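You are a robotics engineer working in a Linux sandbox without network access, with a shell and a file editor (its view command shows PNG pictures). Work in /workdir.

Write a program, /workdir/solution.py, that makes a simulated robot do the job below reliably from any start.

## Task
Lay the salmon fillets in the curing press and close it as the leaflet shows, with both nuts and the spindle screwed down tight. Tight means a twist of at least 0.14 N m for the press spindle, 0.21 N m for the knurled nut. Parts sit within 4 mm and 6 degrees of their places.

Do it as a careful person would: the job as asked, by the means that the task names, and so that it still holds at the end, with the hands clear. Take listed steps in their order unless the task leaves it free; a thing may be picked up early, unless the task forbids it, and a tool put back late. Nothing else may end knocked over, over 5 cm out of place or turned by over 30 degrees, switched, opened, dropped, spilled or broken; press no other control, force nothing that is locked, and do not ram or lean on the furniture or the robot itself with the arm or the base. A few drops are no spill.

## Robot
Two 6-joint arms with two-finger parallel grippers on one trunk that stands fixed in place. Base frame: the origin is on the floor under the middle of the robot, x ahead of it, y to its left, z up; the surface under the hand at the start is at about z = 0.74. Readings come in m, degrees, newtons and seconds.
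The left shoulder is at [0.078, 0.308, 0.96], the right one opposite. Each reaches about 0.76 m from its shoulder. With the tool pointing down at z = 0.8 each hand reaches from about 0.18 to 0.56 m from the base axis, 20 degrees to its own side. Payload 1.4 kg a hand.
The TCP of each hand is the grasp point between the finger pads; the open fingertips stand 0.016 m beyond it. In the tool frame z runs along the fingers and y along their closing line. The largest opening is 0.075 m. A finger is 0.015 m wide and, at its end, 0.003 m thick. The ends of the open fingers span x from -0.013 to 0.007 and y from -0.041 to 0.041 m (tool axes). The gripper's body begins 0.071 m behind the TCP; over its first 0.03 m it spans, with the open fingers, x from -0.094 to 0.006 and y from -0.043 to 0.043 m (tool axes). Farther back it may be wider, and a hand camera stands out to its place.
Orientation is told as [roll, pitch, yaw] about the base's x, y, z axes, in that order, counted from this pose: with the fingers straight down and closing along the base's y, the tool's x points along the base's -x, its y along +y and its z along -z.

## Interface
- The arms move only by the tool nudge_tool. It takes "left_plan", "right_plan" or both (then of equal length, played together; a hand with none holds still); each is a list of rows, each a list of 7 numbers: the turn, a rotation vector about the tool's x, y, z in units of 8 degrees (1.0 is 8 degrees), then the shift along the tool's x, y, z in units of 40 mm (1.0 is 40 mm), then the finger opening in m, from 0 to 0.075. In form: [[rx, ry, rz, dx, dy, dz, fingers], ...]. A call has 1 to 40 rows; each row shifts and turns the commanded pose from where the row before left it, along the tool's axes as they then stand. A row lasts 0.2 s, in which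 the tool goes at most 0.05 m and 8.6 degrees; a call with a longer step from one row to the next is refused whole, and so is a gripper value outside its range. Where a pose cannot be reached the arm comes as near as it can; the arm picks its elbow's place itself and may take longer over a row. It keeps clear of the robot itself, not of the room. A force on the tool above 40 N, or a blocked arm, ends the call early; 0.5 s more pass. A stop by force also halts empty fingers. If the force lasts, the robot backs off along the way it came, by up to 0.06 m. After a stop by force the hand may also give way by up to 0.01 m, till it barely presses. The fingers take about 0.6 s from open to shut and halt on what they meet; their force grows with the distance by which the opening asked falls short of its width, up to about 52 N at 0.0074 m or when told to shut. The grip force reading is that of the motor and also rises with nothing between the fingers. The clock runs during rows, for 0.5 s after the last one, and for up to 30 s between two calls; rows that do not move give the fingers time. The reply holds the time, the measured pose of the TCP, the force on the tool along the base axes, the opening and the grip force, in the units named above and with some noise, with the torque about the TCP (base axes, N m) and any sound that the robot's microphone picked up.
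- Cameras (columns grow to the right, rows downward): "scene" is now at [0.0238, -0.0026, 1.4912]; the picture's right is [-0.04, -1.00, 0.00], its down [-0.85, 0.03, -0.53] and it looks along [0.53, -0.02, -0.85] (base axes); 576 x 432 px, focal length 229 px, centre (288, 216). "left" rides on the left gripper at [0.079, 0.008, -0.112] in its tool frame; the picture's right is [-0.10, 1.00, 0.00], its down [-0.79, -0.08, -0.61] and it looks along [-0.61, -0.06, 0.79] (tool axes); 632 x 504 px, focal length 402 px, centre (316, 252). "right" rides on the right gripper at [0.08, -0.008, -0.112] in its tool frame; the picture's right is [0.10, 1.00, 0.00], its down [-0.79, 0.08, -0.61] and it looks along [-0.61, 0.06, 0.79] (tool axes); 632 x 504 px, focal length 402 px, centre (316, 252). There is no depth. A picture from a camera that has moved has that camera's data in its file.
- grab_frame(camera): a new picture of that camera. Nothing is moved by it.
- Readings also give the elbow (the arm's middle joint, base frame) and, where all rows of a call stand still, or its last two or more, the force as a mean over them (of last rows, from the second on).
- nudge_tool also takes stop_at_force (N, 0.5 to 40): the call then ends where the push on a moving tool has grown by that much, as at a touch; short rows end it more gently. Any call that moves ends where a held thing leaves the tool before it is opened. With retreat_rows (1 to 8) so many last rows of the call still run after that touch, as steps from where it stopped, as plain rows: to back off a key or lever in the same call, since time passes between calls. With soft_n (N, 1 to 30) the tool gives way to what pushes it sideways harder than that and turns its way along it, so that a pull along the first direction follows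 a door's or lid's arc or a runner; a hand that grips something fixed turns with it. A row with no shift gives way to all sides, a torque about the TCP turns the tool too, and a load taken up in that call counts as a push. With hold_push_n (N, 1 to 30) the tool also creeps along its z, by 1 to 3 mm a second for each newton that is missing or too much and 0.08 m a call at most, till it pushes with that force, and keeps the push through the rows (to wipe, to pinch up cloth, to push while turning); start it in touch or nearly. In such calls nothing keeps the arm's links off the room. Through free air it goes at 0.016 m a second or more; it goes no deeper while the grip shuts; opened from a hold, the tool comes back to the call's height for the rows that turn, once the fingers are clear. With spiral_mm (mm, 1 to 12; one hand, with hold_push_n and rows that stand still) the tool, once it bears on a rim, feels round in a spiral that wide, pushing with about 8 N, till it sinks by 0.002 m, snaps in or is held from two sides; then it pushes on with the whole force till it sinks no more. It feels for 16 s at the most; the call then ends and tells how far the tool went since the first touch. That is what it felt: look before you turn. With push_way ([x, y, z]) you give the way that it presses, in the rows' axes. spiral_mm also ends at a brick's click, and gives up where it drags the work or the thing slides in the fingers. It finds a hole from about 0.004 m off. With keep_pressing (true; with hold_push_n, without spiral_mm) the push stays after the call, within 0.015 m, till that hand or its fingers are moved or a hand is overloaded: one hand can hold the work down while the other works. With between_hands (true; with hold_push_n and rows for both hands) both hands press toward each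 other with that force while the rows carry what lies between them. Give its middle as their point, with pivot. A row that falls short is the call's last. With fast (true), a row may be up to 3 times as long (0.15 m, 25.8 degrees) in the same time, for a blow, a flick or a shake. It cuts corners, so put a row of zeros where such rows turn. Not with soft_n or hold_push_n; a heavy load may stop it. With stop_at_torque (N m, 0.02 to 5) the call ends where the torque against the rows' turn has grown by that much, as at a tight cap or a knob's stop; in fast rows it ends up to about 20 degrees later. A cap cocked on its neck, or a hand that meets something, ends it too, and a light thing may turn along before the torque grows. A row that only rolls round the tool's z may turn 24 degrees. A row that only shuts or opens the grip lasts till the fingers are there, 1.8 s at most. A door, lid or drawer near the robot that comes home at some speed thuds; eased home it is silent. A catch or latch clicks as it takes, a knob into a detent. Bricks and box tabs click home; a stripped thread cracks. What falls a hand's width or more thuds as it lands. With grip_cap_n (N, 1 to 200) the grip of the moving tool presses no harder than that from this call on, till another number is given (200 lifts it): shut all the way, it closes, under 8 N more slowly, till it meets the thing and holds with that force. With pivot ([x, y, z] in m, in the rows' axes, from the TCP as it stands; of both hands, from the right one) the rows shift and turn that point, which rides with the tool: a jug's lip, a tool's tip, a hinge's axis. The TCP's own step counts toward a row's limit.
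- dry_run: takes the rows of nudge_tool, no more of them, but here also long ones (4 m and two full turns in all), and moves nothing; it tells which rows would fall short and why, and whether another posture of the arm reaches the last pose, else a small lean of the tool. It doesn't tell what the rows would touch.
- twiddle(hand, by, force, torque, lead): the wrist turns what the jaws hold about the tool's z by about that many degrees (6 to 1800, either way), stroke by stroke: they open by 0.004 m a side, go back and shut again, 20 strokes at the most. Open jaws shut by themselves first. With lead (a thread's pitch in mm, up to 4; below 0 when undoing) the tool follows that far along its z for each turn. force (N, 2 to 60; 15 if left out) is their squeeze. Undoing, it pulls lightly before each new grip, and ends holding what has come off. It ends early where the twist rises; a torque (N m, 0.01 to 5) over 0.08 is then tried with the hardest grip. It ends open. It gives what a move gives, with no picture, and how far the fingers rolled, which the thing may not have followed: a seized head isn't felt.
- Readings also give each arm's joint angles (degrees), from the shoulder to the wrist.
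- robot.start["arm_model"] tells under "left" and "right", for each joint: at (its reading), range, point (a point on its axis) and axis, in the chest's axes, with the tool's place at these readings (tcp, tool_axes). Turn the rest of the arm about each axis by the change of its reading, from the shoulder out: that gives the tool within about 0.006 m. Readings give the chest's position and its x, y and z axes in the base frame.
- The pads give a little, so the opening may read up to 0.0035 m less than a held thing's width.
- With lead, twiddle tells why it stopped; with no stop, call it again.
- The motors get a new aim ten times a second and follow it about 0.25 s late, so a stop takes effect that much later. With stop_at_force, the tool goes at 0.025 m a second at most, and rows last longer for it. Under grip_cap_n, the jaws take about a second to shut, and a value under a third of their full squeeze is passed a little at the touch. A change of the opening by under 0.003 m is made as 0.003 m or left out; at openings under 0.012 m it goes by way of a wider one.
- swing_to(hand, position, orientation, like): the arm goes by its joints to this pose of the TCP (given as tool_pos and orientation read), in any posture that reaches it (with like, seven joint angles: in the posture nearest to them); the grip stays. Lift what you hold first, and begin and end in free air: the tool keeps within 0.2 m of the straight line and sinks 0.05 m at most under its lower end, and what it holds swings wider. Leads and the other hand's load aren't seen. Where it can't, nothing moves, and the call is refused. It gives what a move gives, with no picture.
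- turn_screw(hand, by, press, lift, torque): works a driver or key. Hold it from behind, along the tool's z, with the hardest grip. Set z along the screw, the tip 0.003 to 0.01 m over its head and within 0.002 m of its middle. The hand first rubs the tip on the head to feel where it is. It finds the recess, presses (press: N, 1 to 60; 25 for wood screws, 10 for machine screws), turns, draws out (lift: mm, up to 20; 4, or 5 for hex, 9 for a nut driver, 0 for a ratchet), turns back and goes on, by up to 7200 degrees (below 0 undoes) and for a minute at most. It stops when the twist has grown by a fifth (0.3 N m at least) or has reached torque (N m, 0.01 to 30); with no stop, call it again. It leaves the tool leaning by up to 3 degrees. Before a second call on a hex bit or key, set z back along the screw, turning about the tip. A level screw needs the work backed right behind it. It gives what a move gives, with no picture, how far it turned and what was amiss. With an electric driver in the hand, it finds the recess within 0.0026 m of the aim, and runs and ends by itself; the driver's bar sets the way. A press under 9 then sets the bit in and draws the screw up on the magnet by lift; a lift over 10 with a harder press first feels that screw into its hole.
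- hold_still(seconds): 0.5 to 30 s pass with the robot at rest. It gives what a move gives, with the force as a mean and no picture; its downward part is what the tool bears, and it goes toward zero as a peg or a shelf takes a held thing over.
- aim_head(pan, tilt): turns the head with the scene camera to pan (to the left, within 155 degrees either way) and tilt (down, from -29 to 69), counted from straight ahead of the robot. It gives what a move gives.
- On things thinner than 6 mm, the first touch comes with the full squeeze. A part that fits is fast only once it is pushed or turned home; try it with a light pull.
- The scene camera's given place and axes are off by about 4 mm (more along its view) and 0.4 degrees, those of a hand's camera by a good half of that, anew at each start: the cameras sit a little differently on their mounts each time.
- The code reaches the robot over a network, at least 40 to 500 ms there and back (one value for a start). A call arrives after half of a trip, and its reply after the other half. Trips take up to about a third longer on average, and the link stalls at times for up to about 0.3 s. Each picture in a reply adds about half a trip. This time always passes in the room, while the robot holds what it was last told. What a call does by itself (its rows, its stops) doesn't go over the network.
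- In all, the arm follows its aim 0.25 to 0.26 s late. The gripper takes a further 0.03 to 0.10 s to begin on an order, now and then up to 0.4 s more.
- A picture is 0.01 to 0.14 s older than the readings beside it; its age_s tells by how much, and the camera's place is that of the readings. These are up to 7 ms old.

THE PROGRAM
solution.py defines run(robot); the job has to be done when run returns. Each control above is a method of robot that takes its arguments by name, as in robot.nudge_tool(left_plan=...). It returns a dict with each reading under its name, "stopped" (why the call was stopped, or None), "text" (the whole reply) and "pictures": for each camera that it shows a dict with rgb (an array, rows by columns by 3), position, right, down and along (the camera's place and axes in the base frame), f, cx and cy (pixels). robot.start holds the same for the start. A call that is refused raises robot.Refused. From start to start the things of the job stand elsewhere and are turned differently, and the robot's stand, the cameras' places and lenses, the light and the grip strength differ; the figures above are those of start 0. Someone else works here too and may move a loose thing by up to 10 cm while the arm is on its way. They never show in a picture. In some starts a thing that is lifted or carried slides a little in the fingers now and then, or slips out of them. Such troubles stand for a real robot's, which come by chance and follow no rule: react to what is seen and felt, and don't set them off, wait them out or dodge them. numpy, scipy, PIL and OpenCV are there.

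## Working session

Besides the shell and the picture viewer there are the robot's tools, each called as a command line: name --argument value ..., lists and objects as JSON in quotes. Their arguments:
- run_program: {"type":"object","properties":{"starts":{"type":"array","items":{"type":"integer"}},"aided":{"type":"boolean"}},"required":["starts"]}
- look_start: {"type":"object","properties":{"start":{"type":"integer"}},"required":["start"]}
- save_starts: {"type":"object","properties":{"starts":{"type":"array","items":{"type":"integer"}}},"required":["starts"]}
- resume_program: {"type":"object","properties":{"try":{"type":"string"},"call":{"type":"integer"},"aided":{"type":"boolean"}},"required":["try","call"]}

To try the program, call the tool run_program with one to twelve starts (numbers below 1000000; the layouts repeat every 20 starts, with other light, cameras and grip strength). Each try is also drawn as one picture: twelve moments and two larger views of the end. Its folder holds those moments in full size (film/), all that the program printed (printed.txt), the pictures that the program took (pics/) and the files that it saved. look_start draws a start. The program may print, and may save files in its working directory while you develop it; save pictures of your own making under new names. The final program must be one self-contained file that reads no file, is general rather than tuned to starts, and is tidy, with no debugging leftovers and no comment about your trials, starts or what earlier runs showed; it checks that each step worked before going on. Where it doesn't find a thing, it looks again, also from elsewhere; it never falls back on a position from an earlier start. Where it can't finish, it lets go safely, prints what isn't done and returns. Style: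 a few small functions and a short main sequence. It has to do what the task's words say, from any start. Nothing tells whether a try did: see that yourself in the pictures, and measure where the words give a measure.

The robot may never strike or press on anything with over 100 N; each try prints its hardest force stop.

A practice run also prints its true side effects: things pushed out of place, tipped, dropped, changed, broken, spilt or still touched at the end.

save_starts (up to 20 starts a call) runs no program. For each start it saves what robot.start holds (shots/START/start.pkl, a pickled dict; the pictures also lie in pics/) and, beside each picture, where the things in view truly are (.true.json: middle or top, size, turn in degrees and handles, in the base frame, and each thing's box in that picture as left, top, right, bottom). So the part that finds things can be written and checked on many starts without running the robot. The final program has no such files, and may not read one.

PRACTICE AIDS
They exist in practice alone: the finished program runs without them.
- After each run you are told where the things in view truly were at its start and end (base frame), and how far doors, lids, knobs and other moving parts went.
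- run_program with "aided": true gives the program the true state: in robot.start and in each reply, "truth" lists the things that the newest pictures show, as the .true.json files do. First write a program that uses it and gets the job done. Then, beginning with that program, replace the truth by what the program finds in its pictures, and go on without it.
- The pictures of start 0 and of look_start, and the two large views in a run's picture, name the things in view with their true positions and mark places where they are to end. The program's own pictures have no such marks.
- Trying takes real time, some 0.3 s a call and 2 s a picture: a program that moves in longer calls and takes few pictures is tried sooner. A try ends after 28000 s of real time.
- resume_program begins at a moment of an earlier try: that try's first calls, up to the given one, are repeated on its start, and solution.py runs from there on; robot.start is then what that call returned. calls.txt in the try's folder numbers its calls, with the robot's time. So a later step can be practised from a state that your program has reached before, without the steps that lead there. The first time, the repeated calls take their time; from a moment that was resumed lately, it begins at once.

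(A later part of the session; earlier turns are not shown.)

```bash
cd /workdir && ls && cat base.py
```

```text
base.py
calib.pkl
finger.pkl
kin.py
main0.py
mont.py
mount.pkl
pics
runs
shots
solution.py
start0
t1.py
t2.py
t3.py
t4.py
t5.py
t6.py
t7.py
tr.py
vis.py
import numpy as np, cv2, time, os, pickle
from scipy.spatial.transform import Rotation as Rot
np.set_printoptions(precision=4, suppress=True, linewidth=160)
R0 = np.diag([-1., 1., -1.])
SIDE = {'left': 1., 'right': -1.}
def rpy2R(o): return Rot.from_euler('xyz', o, degrees=True).as_matrix() @ R0
def R2rpy(R): return Rot.from_matrix(R @ R0.T).as_euler('xyz', degrees=True)
def rot(v): return cv2.Rodrigues(np.asarray(v, float))[0]
def rotvec(R): return Rot.from_matrix(R).as_rotvec()
def Rx(a): return rot([np.radians(a), 0, 0])
def Ry(a): return rot([0, np.radians(a), 0])
def Rz(a): return rot([0, 0, np.radians(a)])
def TF(R=np.eye(3), p=(0, 0, 0)):
    T = np.eye(4); T[:3, :3] = R; T[:3, 3] = p; return T
inv = np.linalg.inv
LO = np.array([-148, -88, 2, -88, 2, -118.]); HI = np.array([173, 118, 175, 88, 178, 118.])
def fk(h, q, frames=False):
    s = SIDE[h]
    steps = [((.06, .3*s, .96), Rz(-s*q[0])), ((.02, 0, 0), Ry(q[1])), ((0, 0, .264), Ry(q[2]-90)),
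             ((.245, 0, .06), Ry(q[3]-90)), ((0, 0, -.074), Rx(s*(q[4]-90))), ((0, 0, 0), Rz(s*q[5])), ((-.044, 0, -.1663), R0)]
    T = np.eye(4); F = []
    for p, R in steps:
        T = T @ TF(R, p); F.append(T)
    return F if frames else T
def ik(h, T):
    """joint angles and the spare reach (m)"""
    s = SIDE[h]; R = T[:3, :3]
    W = T[:3, 3] - R @ [.044, 0, .1663] - [.06, .3*s, .96]
    az = np.degrees(np.arctan2(W[1], W[0]))
    M = Rz(-az) @ R @ R0
    pitch, b, c = Rot.from_matrix(M).as_euler('YXZ', degrees=True)
    r = np.hypot(W[0], W[1]) - .02 + .074*np.sin(np.radians(pitch)); z = W[2] + .074*np.cos(np.radians(pitch))
    L1, L2, d = .264, np.hypot(.245, .06), np.hypot(r, z)
    bend = np.arccos(np.clip((d*d-L1*L1-L2*L2)/(2*L1*L2), -1, 1))
    q1 = np.degrees(np.arctan2(r, z) - np.arctan2(L2*np.sin(bend), L1+L2*np.cos(bend)))
    q2 = np.degrees(bend + np.arctan2(.06, .245))
    return np.array([-s*az, q1, q2, pitch+180-q1-q2, 90+s*b, s*c]), L1+L2-d
def ok(h, T, m=.004):
    q, spare = ik(h, T)
    return spare > m and (q > LO+2).all() and (q < HI-2).all()
def pose(p, tilt=0., az=0., roll=0.):
    """tool leaning out by tilt toward azimuth az, rolled about its own z (counter-clockwise from above)"""
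    return TF(Rz(az) @ Ry(-tilt) @ Rz(roll) @ R0, p)
def azim(h, p): return np.degrees(np.arctan2(p[1]-.3*SIDE[h], p[0]-.06))
def row(A, B, g):
    D = inv(A) @ B
    return [float(x) for x in (*(np.degrees(rotvec(D[:3, :3]))/8), *(D[:3, 3]/.04), g)]
def line(A, B, step=.03, ang=7.5):
    rv = rotvec(A[:3, :3].T @ B[:3, :3]); d = B[:3, 3]-A[:3, 3]
    n = max(1, int(np.ceil(max(np.linalg.norm(d)/step, np.degrees(np.linalg.norm(rv))/ang))))
    return [TF(A[:3, :3] @ rot(rv*i/n), A[:3, 3]+d*i/n) for i in range(1, n+1)]
class Bot:
    def __init__(s, robot):
        s.r = robot; s.last = robot.start; s.log = []; s.n = 0
        s.cmd = {h: s.pose(h) for h in SIDE}
        s.g = {h: s.last[h+'_width'] if s.last[h+'_width'] < .074 else .075 for h in SIDE}
    def pose(s, h): return TF(rpy2R(s.last[h+'_orientation']), s.last[h+'_tool_pos'])
    def rec(s, kind, h, **kw):
        s.log.append(dict(kind=kind, h=h, cmd={k: v.copy() for k, v in s.cmd.items()}, last={k: v for k, v in s.last.items() if k not in ('pictures',)}, **kw))
    def save(s): pickle.dump(s.log, open('log.pkl', 'wb'))
    def path(s, h, Ts, g=None, **kw):
        if g is not None: s.g[h] = g
        for k in range(0, len(Ts), 40):
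            rows = []
            for T in Ts[k:k+40]:
                assert ok(h, T, .0002), (h, T, ik(h, T))
                rows.append(row(s.cmd[h], T, s.g[h])); s.cmd[h] = T
            s.last = s.r.nudge_tool(**{h+'_plan': rows}, **kw)
        s.rec('move', h)
        if s.last['stopped']: print('STOP', s.last['stopped'])
        return s.last
    def go(s, h, T, g=None, step=.03, **kw): return s.path(h, line(s.cmd[h], T, step), g, **kw)
    def jgo(s, h, T, g=None, **kw):
        assert ok(h, T, .0002), (h, T, ik(h, T))
        q0, q1 = ik(h, s.cmd[h])[0], ik(h, T)[0]
        n = 1
        while True:
            Ts = [fk(h, q0+(q1-q0)*i/n) for i in range(n+1)]
            rs = np.array([row(a, b, 0) for a, b in zip(Ts, Ts[1:])])
            if np.linalg.norm(rs[:, :3], axis=1).max() < 1.03 and np.linalg.norm(rs[:, 3:6], axis=1).max() < .9: break
            n += 1
        return s.path(h, Ts[1:], g, **kw)
    def pic(s, cam, tag=''):
        p = s.r.grab_frame(camera=cam)['pictures'][cam]
        name = f'v{s.n:03d}_{cam}_{tag}.png'; s.n += 1
        cv2.imwrite(name, p['rgb'][..., ::-1])
        s.rec('pic', cam, file=name, cam={k: v for k, v in p.items() if k != 'rgb'})
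        return p
def view(h, target, dist, tilt, roll=0., az=None, off=18.):
    """pose from which the hand camera sees target at dist, off degrees above the picture's middle"""
    if az is None: az = azim(h, target)
    T = pose((0, 0, 0), tilt, az, roll); R = T[:3, :3]
    a = np.radians(38-off); d = R @ [-np.sin(a), 0, np.cos(a)]
    T[:3, 3] = np.array(target) - dist*d - R @ [.08, .008*SIDE[h], -.112]
    return T
```

```bash
cd /workdir && cat vis.py && cat tr.py mont.py
```

```text
from base import *
from scipy import ndimage as ndi
def rect(a, b, r=0., x=0., y=0.):
    if not r: return np.array([[a, b], [-a, b], [-a, -b], [a, -b]])/2 + [x, y]
    t = np.radians(np.linspace(0, 90, 7))
    return np.vstack([np.c_[np.cos(t+k*np.pi/2), np.sin(t+k*np.pi/2)]*r + c for k, c in enumerate(rect(a-2*r, b-2*r, 0, x, y))])
def disc(d, x=0., y=0., n=36):
    t = np.arange(n)*2*np.pi/n
    return np.c_[np.cos(t), np.sin(t)]*d/2 + [x, y]
class Shape:
    """pieces: (outline, z0, z1, kind) in mm; kind has s (solid), t (top rim), b (bottom rim), v (sides), h (hole)"""
    def __init__(s, pieces, counts=None):
        P, D, N1, N2, S, I = [], [], [], [], [], []
        s.solids = []; s.counts = []; ci = iter(counts) if counts else None
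        def add(a, b, n1, n2, smooth, k):
            L = np.linalg.norm(b-a); n = next(ci) if ci else max(1, int(round(L/.002))); s.counts.append(n)
            P.extend(a+(b-a)*((np.arange(n)+.5)/n)[:, None]); D.extend([(b-a)/L]*n); N1.extend([n1]*n); N2.extend([n2]*n); S.extend([smooth]*n); I.extend([k]*n)
        up = np.array([0, 0, 1.])
        for k, (poly, z0, z1, kind) in enumerate(pieces):
            poly, z0, z1 = poly/1000, z0/1000, z1/1000
            e = np.roll(poly, -1, 0)-poly; n = np.c_[e[:, 1], -e[:, 0], 0*e[:, 0]]/np.linalg.norm(e, axis=1)[:, None]
            if 's' in kind:
                c = np.r_[poly.mean(0), (z0+z1)/2]
                s.solids.append((np.vstack([n, up, -up]), np.r_[(n[:, :2]*poly).sum(1), z1, -z0], c, np.hypot(np.linalg.norm(poly-c[:2], axis=1).max(), (z1-z0)/2)))
            for i, a in enumerate(poly):
                b = a+e[i]
                if 't' in kind or 'h' in kind: add(np.r_[a, z1], np.r_[b, z1], up, up if 'h' in kind else n[i], False, k)
                if 'b' in kind: add(np.r_[a, z0], np.r_[b, z0], -up, n[i], False, k)
                if 'v' in kind: add(np.r_[a, z0], np.r_[a, z1], n[i-1], n[i], n[i-1] @ n[i] > .8, k)
        s.P, s.D, s.N1, s.N2, s.S, s.I = map(np.array, (P, D, N1, N2, S, I))
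def app(T, P): return P @ T[:3, :3].T + T[:3, 3]
def hidden(eye, P, shape):
    """which of the points (part's frame) the part hides from the eye"""
    out = np.zeros(len(P), bool); V = P-eye; L = np.linalg.norm(V, axis=1); V = V/L[:, None]
    for n, d, c, r in shape.solids:
        k = np.flatnonzero(np.linalg.norm(np.cross(V, c-eye), axis=1) < r)
        if not len(k): continue
        den = V[k] @ n.T + 1e-12; t = (d-.0003-n @ eye)/den
        t0 = np.where(den < 0, t, 0).max(1); t1 = np.where(den > 0, t, 9).min(1)
        out[k] |= t0 < np.minimum(t1, L[k]-.0005)
    return out
class Pic:
    def __init__(s, rgb, cam, mask=None):
        s.rgb, s.f, s.c = rgb, cam['f'], np.array([cam['cx'], cam['cy']])-.5
        U, _, Vt = np.linalg.svd(np.c_[cam['right'], cam['down'], cam['along']])
        s.T = TF(U @ Vt, cam['position'])
        g = cv2.GaussianBlur(rgb.astype(np.float32)+25, (0, 0), .8)
        m = g.mean(2, keepdims=True); s.img = m+(g-m)*2
        s.free = np.ones(rgb.shape[:2], np.uint8) if mask is None else mask
    def uv(s, X): return X[..., :2]/np.maximum(X[..., 2:], .01)*s.f+s.c
    def clear(s, u):
        i = np.round(u).astype(int); H, W = s.free.shape
        k = (i[:, 0] > 2) & (i[:, 0] < W-3) & (i[:, 1] > 2) & (i[:, 1] < H-3)
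        k[k] = s.free[i[k, 1], i[k, 0]] > 0
        return k
    def seen(s, shape, C, others=()):
        """indices of edge points in view; C: the part in the camera's frame"""
        eye = inv(C)[:3, 3]; V = eye-shape.P
        a, b = (V*shape.N1).sum(1) > 0, (V*shape.N2).sum(1) > 0
        X = app(C, shape.P)
        k = np.flatnonzero(np.where(shape.S, a != b, a | b) & (X[:, 2] > .03) & s.clear(s.uv(X)))
        for sh, Co in [(shape, C), *others]:
            Ci = inv(Co); k = k[~hidden(Ci[:3, 3], app(Ci, X[k]), sh)]
        return k
    def project(s, shape, C, k):
        X = app(C, shape.P[k]); u = s.uv(X); t = s.uv(X+shape.D[k] @ C[:3, :3].T*1e-4)-u
        l = np.linalg.norm(t, axis=1)[:, None]+1e-9
        return u, t[:, ::-1]*[1, -1]/l
    def edges(s, u, n, reach):
        """offset along n to the likeliest edge, and its strength"""
        d = np.arange(-reach-1, reach+1.01, .5); t = n[:, ::-1]*[1, -1]
        prof = 0
        for o in (-1, 0, 1):
            g = (u[:, None]+n[:, None]*d[:, None]+t[:, None]*o).astype(np.float32)
            prof = prof+cv2.remap(s.img, g[..., 0], g[..., 1], cv2.INTER_LINEAR, borderMode=cv2.BORDER_REPLICATE)/3
        G = np.sqrt(((prof[:, 2:]-prof[:, :-2])**2).mean(2)); d = d[1:-1]
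        peak = (G[:, 1:-1] >= G[:, 2:]) & (G[:, 1:-1] > G[:, :-2])
        rel = peak*G[:, 1:-1]/prof[:, 2:-2].mean(2)
        j = (np.sqrt(rel)*np.exp(-.5*(d[1:-1]/(.7*reach))**2)).argmax(1); i = np.arange(len(u))
        a, b, c = G[i, j], G[i, j+1], G[i, j+2]
        return d[j+1]+.25*(a-c)/np.minimum(a-2*b+c, -1e-9)*peak[i, j], rel[i, j]
def twist(x): return TF(rot(x[3:]), x[:3])
GEO = dict(b0=4, bt=22, px=118, pd=18, ph=128, sd=8, gx=60, gy=64.7, ge=97.6, gd=7, gh=29, dr=11, dw=3, r0=5, r1=9, sw=5, sp=16, sl=80, tw=32, tt=4, tx=84,
           pt=6, bd=28, hd=9, cd=12, kd=9, nd=8, bl=280, bw=150, ml=272, mw=38, mh=20, pl=156, pw=104, kD=28, nD=30, cD=37, lD=41.5, pH=164, pB=26, dl=184, dW=118, dh=36, rl=172, rw=106, rh=58, kh=9, nh=16, ch=16, lh=10)
def pieces(g):
    g = type('G', (), g)
    return {
 'press base': [(rect(g.bl, g.bw), g.b0, g.bt, 'stbv')]+[p for s in (-1, 1) for p in [(disc(g.pd, s*g.px), g.bt, g.ph, 'stbv'), (disc(g.sd, s*g.px, n=24), g.ph, g.pH, 'stv')]]
    + [(disc(g.gd, x, y, 16), g.bt, g.gh, 'sbv') for s in (-1, 1) for x, y in ((s*g.ge, 0), (s*g.gx, g.gy), (s*g.gx, -g.gy))],
 'curing dish': [(rect(g.dl, g.dW, g.dr), 0, g.dh, 'stv'), (rect(g.dl-2*g.dw, g.dW-2*g.dw, g.dr-g.dw), 0, g.dh, 'h')],
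 'drain rack': [(rect(g.rl, g.rw), g.r0, g.r1, 'st')]+[(rect(g.sw, g.sl, 0, i*g.sp), 0, g.r1, 'h') for i in range(-4, 5)]+[(rect(g.tt, g.tw, 0, s*g.tx), g.r1, g.rh, 'stv') for s in (-1, 1)],
 'press plate': [(rect(g.pl, g.pw), 0, g.pt, 'stbv'), (disc(g.bd), g.pt, g.pB, 'stbv')],
 'press beam': [(rect(g.ml, g.mw), 0, g.mh, 'stbv'), (disc(g.cd), 0, g.mh, 'h')]+[(disc(g.hd, s*g.px, n=24), 0, g.mh, 'h') for s in (-1, 1)],
 'collar': [(disc(g.kD), 0, g.kh, 'stbv'), (disc(g.kd, n=24), 0, g.kh, 'h')],
 'knurled nut': [(disc(g.nD), 0, g.nh, 'stbv'), (disc(g.nd, n=24), 0, g.nh, 'h')],
 'thrust cap': [(disc(g.cD), 0, g.ch, 'stbv')],
 'lemon slice': [(disc(g.lD), 0, g.lh, 'stbv')], 'cucumber slice': [(disc(g.lD), 0, g.lh, 'stbv')],
    }
def draw(pic, items, im=None, S=1, col=(0, 255, 0)):
    if im is None: im = cv2.resize(pic.rgb[..., ::-1], None, fx=S, fy=S, interpolation=cv2.INTER_CUBIC)
    for i, (sh, C) in enumerate(items):
        k = pic.seen(sh, C, items[:i]+items[i+1:])
        for u in pic.project(sh, C, k)[0]:
            x, y = np.round((u+.5)*S-.5).astype(int); im[y, x] = col
    return im
def loadlog(run):
    out = []
    for e in pickle.load(open(f'{run}/log.pkl', 'rb')):
        if e['kind'] == 'pic':
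            p = Pic(cv2.imread(f"{run}/{e['file']}")[..., ::-1].copy(), e['cam']); p.e = e; p.h = e['h']; p.name = e['file']; out.append(p)
    return out
MOUNT = {'left': twist(np.array([.08, .0089, -.1116, -.4961, -.5473, 1.6017])), 'right': twist(np.array([.0798, -.0078, -.1115, -.5331, -.4835, 1.4154]))}
FZ = np.array([16, 12, 6, 0, -8, -20, -32, -44, -56, -71.])
FO = np.array([2.75, 3.5, 4.5, 5.6, 6.9, 11.2, 16.3, 21.2, 25.8, 30])
FB = np.array([-3, -7.6, -13.4, -18.5, -25.5, -36.3, -47.5, -58, -72, -92])
FI = .15+np.maximum(0, -FZ)*.065
def finger(w, s):
    return np.array([np.c_[x+0*FZ, s*(y+w*500), FZ] for x, y in ((6.8, FO), (6.8, FI), (FB, FI), (FB, FI+(FO-FI)*.3))]).transpose(1, 0, 2)/1000
def set_mask(p, M, w, margin=3):
    m = np.ones(p.rgb.shape[:2], np.uint8); C = inv(M)
    for s in (-1, 1):
        u = p.uv(app(C, finger(w, s)))
        for a, b in zip(u, u[1:]): cv2.fillConvexPoly(m, cv2.convexHull(np.round(np.vstack([a, b])).astype(np.int32)), 0)
    u = p.uv(app(C, np.array([[.006, -.1, -.0625], [.006, .1, -.0625]]))); cv2.fillConvexPoly(m, np.round([u[0], u[1], u[1]+[0, 300], u[0]+[0, 300]]).astype(np.int32), 0)
    p.free = cv2.erode(m, np.ones((2*margin+1,)*2, np.uint8))
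class FingerLines:
    def __init__(s, w):
        P = []; D = []; t = ((np.arange(8)+.5)/8)[None, :, None]
        for sg in (-1, 1):
            F = finger(w, sg)
            for L in (F[:-1, 0], F[1:-2, 2], F[0, :2]):
                d = np.diff(L, axis=0); P.append((L[:-1, None]+d[:, None]*t).reshape(-1, 3)); D.append(np.repeat(d/np.linalg.norm(d, axis=1)[:, None], 8, 0))
        s.P = np.vstack(P); s.D = np.vstack(D)
def grad_maps(p):
    gx, gy = (cv2.Sobel(p.img, cv2.CV_32F, *o, scale=.125)/p.img.mean(2, keepdims=True) for o in ((1, 0), (0, 1)))
    a, b, c = (gx*gx).mean(2), (gx*gy).mean(2), (gy*gy).mean(2)
    m = np.sqrt(a+c)+1e-6; k = m/(m+.03)/(a+c+1e-9)*p.free
    return np.dstack([(a-c)*k, 2*b*k]).astype(np.float32)
def slide(G, u, n, R, blur=1.2):
    """the shift in the picture at which the outline lies best on edges"""
    G = np.pad(cv2.GaussianBlur(G, (0, 0), blur), ((R, R), (R, R), (0, 0))); S = 0
    for (x, y), (a, b) in zip(np.round(u).astype(int), n): S = S+G[y:y+2*R+1, x:x+2*R+1] @ np.array([a*a-b*b, 2*a*b], np.float32)
    j = np.unravel_index(S.argmax(), S.shape)
    return np.array(j[::-1])-R, S.max()/len(u)
def jac(p, X, n):
    """d(offset along n)/d(shift, turn) of points X in the camera's frame"""
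    g = p.f/X[:, 2:]*np.c_[n, -(n*X[:, :2]).sum(1)/X[:, 2]]
    return np.c_[g, np.cross(X, g)]
def fit_mount(p, h, w):
    L = FingerLines(w); x = np.zeros(6); u, n = p.project(L, inv(MOUNT[h]), slice(None)); k = np.flatnonzero(p.clear(u))
    x[:2] = -slide(grad_maps(p), u[k], n[k], 22, 2.5)[0]/402*.11
    pr = 1/np.array([.002]*3+[.002]*3)**2
    for reach in (10, 8, 6, 4, 3, 2):
        C = inv(MOUNT[h] @ twist(x)); u, n = p.project(L, C, slice(None)); d, g = p.edges(u, n, reach)
        wg = np.minimum(g/.15, 1)*p.clear(u)/(1+(d/(.25*reach))**2)*(u[:, 1] < 375)*.3; J = -jac(p, app(C, L.P), n)
        x += np.linalg.solve(J.T @ (J*wg[:, None])+np.diag(pr), J.T @ (wg*d)-pr*x)
    return MOUNT[h] @ twist(x)
import json,sys,pickle
def things(s):
    out=[]
    for c in ['scene','left','right']:
        for t in json.load(open(f'shots/{s}/pics/000_{c}.true.json'))['things']:
            if not any(o['name']==t['name'] and o['centre']==t['centre'] for o in out): out.append(t)
    return out
if __name__=='__main__':
    from collections import defaultdict
    D=defaultdict(list)
    for s in range(20):
        for t in things(s): D[t['name']].append((s,t))
    for n,l in D.items():
        print(n, l[0][1]['size'], len(l), set(k for _,t in l for k in t))
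        print('   ', '; '.join(f"{s}:({t['centre'][0]:.2f},{t['centre'][1]:.2f},{t['centre'][2]:.3f}) {t['yaw']:.0f}"+(f" t{t['tilt']}" if t['tilt'] else '') for s,t in l))
import sys,cv2,numpy as np,os
def mont(fs,out='pics/a.png',cols=3,scale=1.,crop=None,label=True):
    ims=[]
    for f in fs:
        im=cv2.imread(f) if isinstance(f,str) else f
        if crop: im=im[crop[1]:crop[3],crop[0]:crop[2]]
        im=cv2.resize(im,None,fx=scale,fy=scale,interpolation=cv2.INTER_CUBIC if scale>1 else cv2.INTER_AREA)
        if label and isinstance(f,str): cv2.putText(im,os.path.basename(f)[:-4],(4,14),0,.45,(0,255,255),1)
        ims.append(im)
    h=max(i.shape[0] for i in ims);w=max(i.shape[1] for i in ims)
    W=np.zeros((h*((len(ims)+cols-1)//cols),w*min(cols,len(ims)),3),np.uint8)
    for k,i in enumerate(ims): W[h*(k//cols):h*(k//cols)+i.shape[0],w*(k%cols):w*(k%cols)+i.shape[1]]=i
    cv2.imwrite('/workdir/'+out,W)
if __name__=='__main__':
    mont(sys.argv[3:],cols=int(sys.argv[1]),scale=float(sys.argv[2]))
```

```bash
cd /workdir && cat t5.py t6.py t7.py main0.py; ls runs runs/005_start3 | head -80; cat shots/0/pics/000_scene.true.json | head -60
```

```text
from vis import *
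from tr import things
from mont import mont
import sys
sets=[]
mounts={}
for run,st in (('runs/006_start3',3),('runs/006_start23',23)):
    P=loadlog(run)
    for h in SIDE: mounts[st,h]=fit_mount([p for p in P if p.h==h][0],h,.075)
    for p in P:
        if 'cal' in p.name: p.st=st; sets.append(p)
for p in loadlog('runs/005_start3')[8:30]: p.st=3; p.name='a'+p.name; sets.append(p)
TH=[t for t in things(3) if t['name'] in pieces(GEO)]+[dict(name='knurled nut',centre=c,yaw=0,foot_top_z=[.74]) for c in ([.346,.072],[.368,-.062])]
names=[t['name'] for t in TH]
O0=np.array([[*t['centre'][:2],np.radians(t['yaw'])] for t in TH]); O=O0.copy()
def OT(i): return TF(rot([0,0,O[i,2]]),[*O[i,:2],TH[i]['foot_top_z'][0]])
G=dict(GEO); keys=list(G); g0=np.array([G[k] for k in keys],float)
known='bl bw ml mw mh pl pw kD nD cD lD pH pB dl dW dh rl rw rh kh nh ch lh'.split()
SH={k:Shape(v) for k,v in pieces(G).items()}; CN={k:s.counts for k,s in SH.items()}
def items(p): return [(SH[n],inv(p.W)@OT(i)) for i,n in enumerate(names)]
def thin(u):
    return np.unique(np.round(u/2.5).astype(int)@[1,1000],return_index=True)[1]
def collect(p):
    it=items(p); out=[]
    for i,(sh,C) in enumerate(it):
        k=p.seen(sh,C,it[:i]+it[i+1:])
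        if len(k): out.append((i,k[thin(p.project(sh,C,k)[0])]))
    return out
for p in sets:
    set_mask(p,mounts[p.st,p.h],.075); p.tool=p.T@inv(MOUNT[p.h]); p.W0=p.tool@mounts[p.st,p.h]; Gm=grad_maps(p); best=None
    for ry in (-2,0,2):
      for rx in (0,2.5,5):
        piv=inv(mounts[p.st,p.h])[:3,3]
        p.W=p.W0@TF(p=piv)@TF(Rx(-rx)@Rz(ry))@TF(p=-piv); it=items(p)
        un=[p.project(*it[i],k) for i,k in collect(p)]; u=np.vstack([a for a,b in un]); n=np.vstack([b for a,b in un])
        d,sc=slide(Gm,u[::2],n[::2],24,2)
        if best is None or sc>best[0]: best=(sc,p.W@TF(rot([d[1]/402,-d[0]/402,0])))
    p.W=best[1]
ng=len(keys); no=3*len(TH)
for it_,reach in enumerate((10,8,6,6,5,5,4,4,3,3,3,2,2)):
    free=it_>=3
    if free:
        dSH={}
        for k in keys:
            G2=dict(G); G2[k]+=.01; p2=pieces(G2); p1=pieces(G)
            for n in SH:
                if any(not np.array_equal(a[0],b[0]) or a[1:3]!=b[1:3] for a,b in zip(p1[n],p2[n])): dSH[n,k]=(Shape(p2[n],CN[n]).P-SH[n].P)/.01
    N=ng+no+6*len(sets); H=np.zeros((N,N)); b=np.zeros(N)
    for pi,p in enumerate(sets):
        it=items(p); p.r=[]
        if it_ in (0,2,4,7,10): p.ks=collect(p)
        for i,k in p.ks:
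            sh,C=it[i]; u,n=p.project(sh,C,k); d,g=p.edges(u,n,reach); w=np.minimum(g/.08,1)**2/(1+(d/(.3*reach))**2)**2*.3*p.clear(u)
            J=jac(p,app(C,sh.P[k]),n); gl=J[:,:3]@C[:3,:3]; gw=J[:,:3]@p.W[:3,:3].T
            cols=[-J]; idx=list(ng+no+6*pi+np.arange(6))
            if free:
                cols+=[gw[:,:2],np.cross(sh.P[k],gl)[:,2:]]; idx+=list(ng+3*i+np.arange(3))
                for j,kk in enumerate(keys):
                    if (names[i],kk) in dSH: cols.append((dSH[names[i],kk][k]*gl).sum(1)[:,None]); idx.append(j)
            J=np.hstack(cols); H[np.ix_(idx,idx)]+=J.T@(J*w[:,None]); b[idx]+=J.T@(w*d); p.r+=list(d[g>.04])
    pr=np.r_[[1/.1**2 if k in known else 1/3**2 for k in keys],np.tile([1/.0003**2,1/.0003**2,1/.005**2],len(TH)),np.tile([1/.01**2]*3+[1/.05**2]*3,len(sets))]
    x=np.r_[[G[k] for k in keys]-g0,(O-O0).ravel(),np.zeros(6*len(sets))]
    dx=np.linalg.solve(H+np.diag(pr),b-pr*x)
    for j,k in enumerate(keys): G[k]+=dx[j]
    O+=dx[ng:ng+no].reshape(-1,3)
    for pi,p in enumerate(sets): p.W=p.W@twist(dx[ng+no+6*pi:][:6])
    SH={k:Shape(v,CN[k]) for k,v in pieces(G).items()}
print({k:round(float(v),1) for k,v in G.items()})
print(np.round([np.mean(np.abs(p.r)<.7) for p in sets],2))
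out=[]
for p in sets: out.append(dict(st=p.st,h=p.h,name=p.name,tool=p.tool,true=p.W@inv(mounts[p.st,p.h]),W=p.W,q=np.mean(np.abs(p.r)<.7),last=p.e['last'],cmd=p.e['cmd'][p.h]))
pickle.dump((out,G,O,names),open('calib.pkl','wb'))
mont([draw(p,items(p),S=2)[:500] for p in [sets[88+i] for i in (0,2,8,15)]],cols=1,scale=.8)
from vis import *
from scipy.optimize import least_squares
out,G,O,names=pickle.load(open('calib.pkl','rb'))
def axes(h,q):
    F=fk(h,q,True); A=np.array([F[0][:3,2],F[1][:3,1],F[2][:3,1],F[3][:3,1],F[4][:3,0],F[5][:3,2]]); P=np.array([f[:3,3] for f in F[:6]]); return A,P,F[6][:3,3],F
def grav(h,q):
    A,P,t,F=axes(h,q); ms=[(1,1.3,(P[1]+P[2])/2),(2,1.0,(P[2]+P[3])/2),(3,.45,(P[3]+P[4])/2),(4,.4,P[4]),(5,.7,app(F[6],np.array([-.04,0,-.09])))]
    return np.array([sum(A[j]@np.cross(c-P[j],[0,0,-9.81*m]) for k,m,c in ms if k>=j) for j in range(6)])
def fit(X,y,s,name):
    r=least_squares(lambda w:np.r_[(X@w-y)/s,w*1e-3],np.zeros(X.shape[1]),loss='cauchy'); e=(X@r.x-y).reshape(-1,3)
    print('  ',name,'res',(1.48*np.median(abs(e),0)).round(2),r.x.round(2)); return e
for h in SIDE:
    D=[o for o in out if o['h']==h and o['q']>.7 and 'cal' in o['name']]
    print(h,len(D))
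    dp=np.concatenate([(o['true'][:3,3]-o['tool'][:3,3])*1000 for o in D]); dr=np.concatenate([np.degrees(rotvec(o['true'][:3,:3]@o['tool'][:3,:3].T)) for o in D])
    Q=[ik(h,o['tool'])[0] for o in D]; AX=[axes(h,q) for q in Q]; tau=[grav(h,q) for q in Q]
    Jr=[a[0].T for a in AX]; Jp=[np.cross(a[0],a[2]-a[1]).T*17.45 for a in AX]; Rt=[o['tool'][:3,:3] for o in D]; Ra=[a[3][0][:3,:3] for a in AX]
    V=np.vstack;Hs=np.hstack
    e=fit(V([J[:,[0,1,4,5]] for J in Jr]),dr,.2,'rot offs')
    e=fit(V([Hs([J[:,[0,1,4,5]],(J*t)[:,1:5]]) for J,t in zip(Jr,tau)]),dr,.2,'rot offs+tau')
    e2=fit(V([Hs([J[:,[0,1,4,5]],(J*t)[:,1:5],R[:,:2],np.eye(3)[:,:2]]) for J,t,R in zip(Jr,tau,Rt)]),dr,.2,'rot +tool+world')
    p=fit(V(Jp),dp,1,'pos offs')
    p=fit(V([Hs([J,(J*t)[:,1:5]]) for J,t in zip(Jp,tau)]),dp,1,'pos offs+tau')
    p=fit(V([Hs([J,(J*t)[:,1:5],np.eye(3)]) for J,t in zip(Jp,tau)]),dp,1,'pos +world')
    p=fit(V([Hs([J,(J*t)[:,1:5],np.eye(3),R]) for J,t,R in zip(Jp,tau,Rt)]),dp,1,'pos +world+tool')
    if h=='right':
      for o,q,a,b,R,x,y in sorted(zip(D,Q,e,p,Ra,dp.reshape(-1,3),dr.reshape(-1,3)),key=lambda z:z[0]['name'])[:24]: print(o['st'],q.round().astype(int),(R.T@x).round(1),(R.T@y).round(2),(R.T@a).round(2),(R.T@b).round(1))
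from vis import *
from scipy.optimize import least_squares
out,G,O,names=pickle.load(open('calib.pkl','rb'))
exec(open('t6.py').read().split('def fit')[0].split('\n',3)[3])
def model(h,q,x,sg):
    t=grav(h,q); dq=x[:6]+x[6:12]*t+x[12:18]*sg+x[27:33]*np.tanh(t/.05)*np.array([0,0,0,1,1,1])
    c=np.array([.06,.3*SIDE[h],.92])
    return TF(p=x[18:21]/1000+c)@TF(rot(np.radians(x[21:24])))@TF(p=-c)@fk(h,q+dq*[-SIDE[h],1,1,1,SIDE[h],SIDE[h]])@TF(p=x[24:27]/1000)
for h in SIDE:
  D=[o for o in out if o['h']==h and o['q']>.72 and 'cal' in o['name']]
  Q=[ik(h,o['tool'])[0] for o in D]; SG=[np.tanh((ik(h,o['cmd'])[0]-q)/.15)*[-SIDE[h],1,1,1,SIDE[h],SIDE[h]] for o,q in zip(D,Q)]
  for name,use in (('offs+world',[0,3,5]),('+sag',[0,1,3,5]),('+wrot',[0,1,3,4,5]),('+dir',[0,1,2,3,4,5]),('+lash',[0,1,3,4,5,6]),('all',range(7))):
    pr=np.concatenate([np.ones(n)*(s if i in use else 1e-4) for i,(n,s) in enumerate(((6,3),(6,1),(6,.5),(3,20),(3,1),(3,1),(6,.5)))])
    def res(x):
        r=[]
        for o,q,sg in zip(D,Q,SG):
            T=model(h,q,x*pr,sg); r.append(np.r_[(T[:3,3]-o['true'][:3,3])*1000/.6,np.degrees(rotvec(T[:3,:3]@o['true'][:3,:3].T))/.15])
        return np.r_[np.concatenate(r),x]
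    r=least_squares(res,np.zeros(33),loss='soft_l1',max_nfev=15); e=r.fun[:-33].reshape(-1,6)*[.6,.6,.6,.15,.15,.15]; x=r.x*pr
    print(h,name,round(r.cost),(1.48*np.median(abs(e),0)).round(2),abs(e).max(0).round(1))
    if name in('+wrot','all'): print('     o',x[:6].round(2),'c',x[6:12].round(2),'d',x[12:18].round(2),'w',x[18:24].round(1),'t',x[24:27].round(1),'l',x[30:].round(2))
def still(b,h,n=4): b.path(h,[b.cmd[h]]*n)
def calposes(h, seed=1):
    rng=np.random.default_rng(seed); out=[]
    while len(out)<22:
        tgt=np.array([.50,.05,.77]) if (h=='right' or rng.random()<.5) else np.array([.52,.33,.76])
        if h=='right' and rng.random()<.4: tgt=np.array([.56,-.16,.75])
        T=view(h,tgt,rng.uniform(.24,.42),rng.uniform(-10,40),rng.uniform(-100,100),az=azim(h,tgt)+rng.uniform(-60,60),off=rng.uniform(8,18))
        pts=[T@[*p,1] for p in ((0,0,.016),(0,.04,.016),(0,-.04,.016),(.09,0,-.112),(-.09,0,-.07))]
        if ok(h,T,.01) and min(p[2] for p in pts)>(.935 if abs(T[1,3]-.05)<.27 else .86) and abs(ik(h,T)[0][4]-90)<40: out.append(T)
    return out
def run(robot):
    b = Bot(robot)
    try:
        for h in SIDE:
            s=SIDE[h]
            b.jgo(h, pose([.55,.30*s,1.1], 60)); still(b,h)
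            for g in (.075,.06,.045,.03,.015,0.):
                b.path(h,[b.cmd[h]]*6,g); b.pic(h,'fing')
            b.jgo(h, pose([.30,.40*s,1.03], 10), .075)
        for h in SIDE:
            s=SIDE[h]
            b.jgo(h, pose([.40,.25*s,.98], 10))
            for i in range(5): still(b,h,1)
            q=ik(h,b.cmd[h])[0]
            for j in range(6):
                for d in [1,1,1,1,1,-1,-1,-1,-1,-1,-1,-1,1,1]:
                    q[j]+=d*(.3 if j<3 else .8); T=fk(h,q); b.path(h,[T]*4)
            for T in calposes(h):
                up=b.cmd[h].copy()
                Ts=[fk(h,ik(h,up)[0]+(ik(h,T)[0]-ik(h,up)[0])*t) for t in np.linspace(0,1,20)]
                if min(min((X@[*p,1])[2] for p in ((0,.04,.016),(0,-.04,.016),(.09,0,-.112))) for X in Ts)<.925:
                    for X in (up,T):
                        q=ik(h,X)[0]; q[1]-=15; q[2]-=0; b.jgo(h,fk(h,q))
                b.jgo(h,T); still(b,h,6); b.pic(h,'cal')
            q=ik(h,b.cmd[h])[0]; q[1]-=15; b.jgo(h,fk(h,q))
            b.jgo(h, pose([.28,.43*s,1.03], 10))
        b.jgo('right', view('right',(.36,.13,1.02),.33,75,0,az=82,off=19))
        for roll,g in ((0,.075),(90,.075),(-90,.075),(-90,0.)):
            b.jgo('left', pose([.36,.13,1.0],0,0,roll), g); still(b,'left'); b.pic('right','grip')
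    finally: b.save()
runs:
002_start3
003_start3
004_start3
005_start3
006_start23
006_start3

runs/005_start3:
calls.txt
film
film.png
log.pkl
pics
printed.txt
solution.py
v000_left_s4.png
v001_left_s5.png
v002_left_s3.png
v003_left_s6.png
v004_left_s4.png
v005_left_s5.png
v006_left_s3.png
v007_left_s6.png
v008_left_dish.png
v009_left_dish.png
v010_left_rack.png
v011_left_rack.png
v012_left_rack.png
v013_left_collar.png
v014_left_base.png
v015_left_post.png
v016_left_post.png
v017_left_nut.png
v018_left_away.png
v019_right_lemon.png
v020_right_fillet.png
v021_right_sachet.png
v022_right_mid.png
v023_right_plate.png
v024_right_plate.png
v025_right_spindle.png
v026_right_stand.png
v027_right_cap.png
v028_right_beam.png
v029_right_base.png
v030_right_grip.png
v031_left_own.png
v032_right_grip.png
v033_left_own.png
v034_right_grip.png
v035_left_own.png
v036_right_grip.png
v037_left_own.png
v038_right_grip.png
v039_left_own.png
{"time_s": 0.0, "things": [{"name": "press base", "centre": [0.483, 0.052, 0.822], "size": [0.28, 0.15, 0.164], "yaw": -92.0, "tilt": 0, "foot_top_z": [0.74, 0.904], "box": [228, 193, 307, 237]}, {"name": "curing dish", "centre": [0.41, 0.313, 0.758], "size": [0.184, 0.118, 0.036], "yaw": -88.0, "tilt": 0, "foot_top_z": [0.74, 0.776], "box": [164, 219, 223, 256]}, {"name": "drain rack", "centre": [0.551, 0.307, 0.769], "size": [0.172, 0.106, 0.058], "yaw": -94.0, "tilt": 0, "foot_top_z": [0.74, 0.798], "box": [176, 195, 228, 219]}, {"name": "salmon fillet", "centre": [0.419, -0.144, 0.761], "size": [0.049, 0.096, 0.026], "yaw": -96.0, "tilt": 0, "foot_top_z": [0.748, 0.774], "box": [316, 218, 330, 244]}, {"name": "lemon slice", "centre": [0.6, -0.437, 0.745], "size": [0.042, 0.041, 0.01], "yaw": -83.0, "tilt": 0, "foot_top_z": [0.74, 0.75], "box": [384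, 187, 393, 196]}, {"name": "cucumber slice", "centre": [0.79, -0.255, 0.745], "size": [0.042, 0.041, 0.01], "yaw": 90.0, "tilt": 0, "foot_top_z": [0.74, 0.75], "box": [332, 156, 342, 164]}, {"name": "salmon fillet", "centre": [0.426, -0.273, 0.761], "size": [0.049, 0.096, 0.026], "yaw": -150.0, "tilt": 0, "foot_top_z": [0.748, 0.774], "box": [344, 216, 372, 239]}, {"name": "lemon slice", "centre": [0.347, -0.438, 0.745], "size": [0.042, 0.041, 0.01], "yaw": 117.0, "tilt": 0, "foot_top_z": [0.74, 0.75], "box": [401, 242, 414, 254]}, {"name": "cucumber slice", "centre": [0.475, -0.418, 0.745], "size": [0.042, 0.041, 0.01], "yaw": 26.0, "tilt": 0, "foot_top_z": [0.74, 0.75]}, {"name": "juniper sachet", "centre": [0.367, 0.023, 0.749], "size": [0.022, 0.07, 0.018], "yaw": -174.0, "tilt": 0, "foot_top_z": [0.74, 0.758], "box": [267, 242, 287, 251]}, {"name": "press plate", "centre": [0.589, -0.182, 0.753], "size": [0.156, 0.104, 0.026], "yaw": -172.0, "tilt": 0, "foot_top_z": [0.74, 0.766], "box": [310, 179, 341, 213]}, {"name": "press beam", "centre": [0.637, 0.065, 0.75], "size": [0.272, 0.038, 0.02], "yaw": -92.0, "tilt": 0, "foot_top_z": [0.74, 0.76], "box": [232, 182, 299, 192]}, {"name": "collar", "centre": [0.554, 0.467, 0.744], "size": [0.028, 0.028, 0.009], "yaw": 6.0, "tilt": 0, "foot_top_z": [0.74, 0.749], "box": [159, 204, 167, 211]}, {"name": "collar", "centre": [0.649, 0.298, 0.744], "size": [0.028, 0.028, 0.009], "yaw": -110.0, "tilt": 0, "foot_top_z": [0.74, 0.749], "box": [206, 184, 214, 190]}, {"name": "press spindle", "centre": [0.728, -0.151, 0.756], "size": [0.048, 0.047, 0.075], "yaw": -171.0, "tilt": 74, "foot_top_z": [0.723, 0.789], "box": [306, 163, 324, 174]}, {"name": "knurled nut", "centre": [0.362, 0.144, 0.748], "size": [0.03, 0.03, 0.016], "yaw":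 136.0, "tilt": 0, "foot_top_z": [0.74, 0.756], "box": [238, 244, 247, 253]}]}
```

View /workdir/start0/pics/000_scene.png

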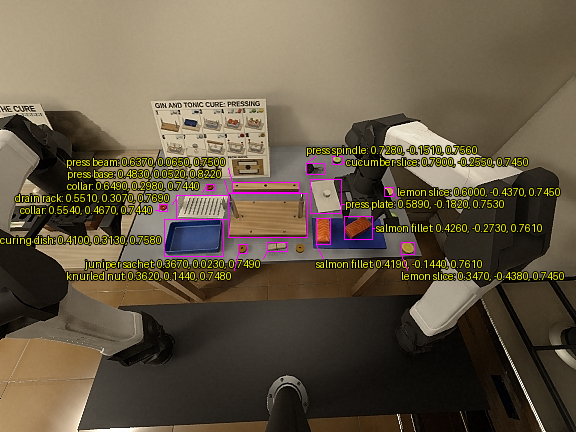

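```bash
cd /workdir && python3 mont.py 2 1.0 runs/005_start3/v000*.png runs/005_start3/v001*.png runs/005_start3/v004*.png runs/005_start3/v005*.png; ls runs/004_start3/pics
```

```text
000_left.json
000_left.png
000_right.json
000_right.png
000_scene.json
000_scene.png
003_left.json
003_left.png
006_left.json
006_left.png
008_left.json
008_left.png
010_left.json
010_left.png
014_left.json
014_left.png
016_left.json
016_left.png
018_left.json
018_left.png
021_left.json
021_left.png
023_left.json
023_left.png
026_left.json
026_left.png
029_left.json
029_left.png
031_left.json
031_left.png
```

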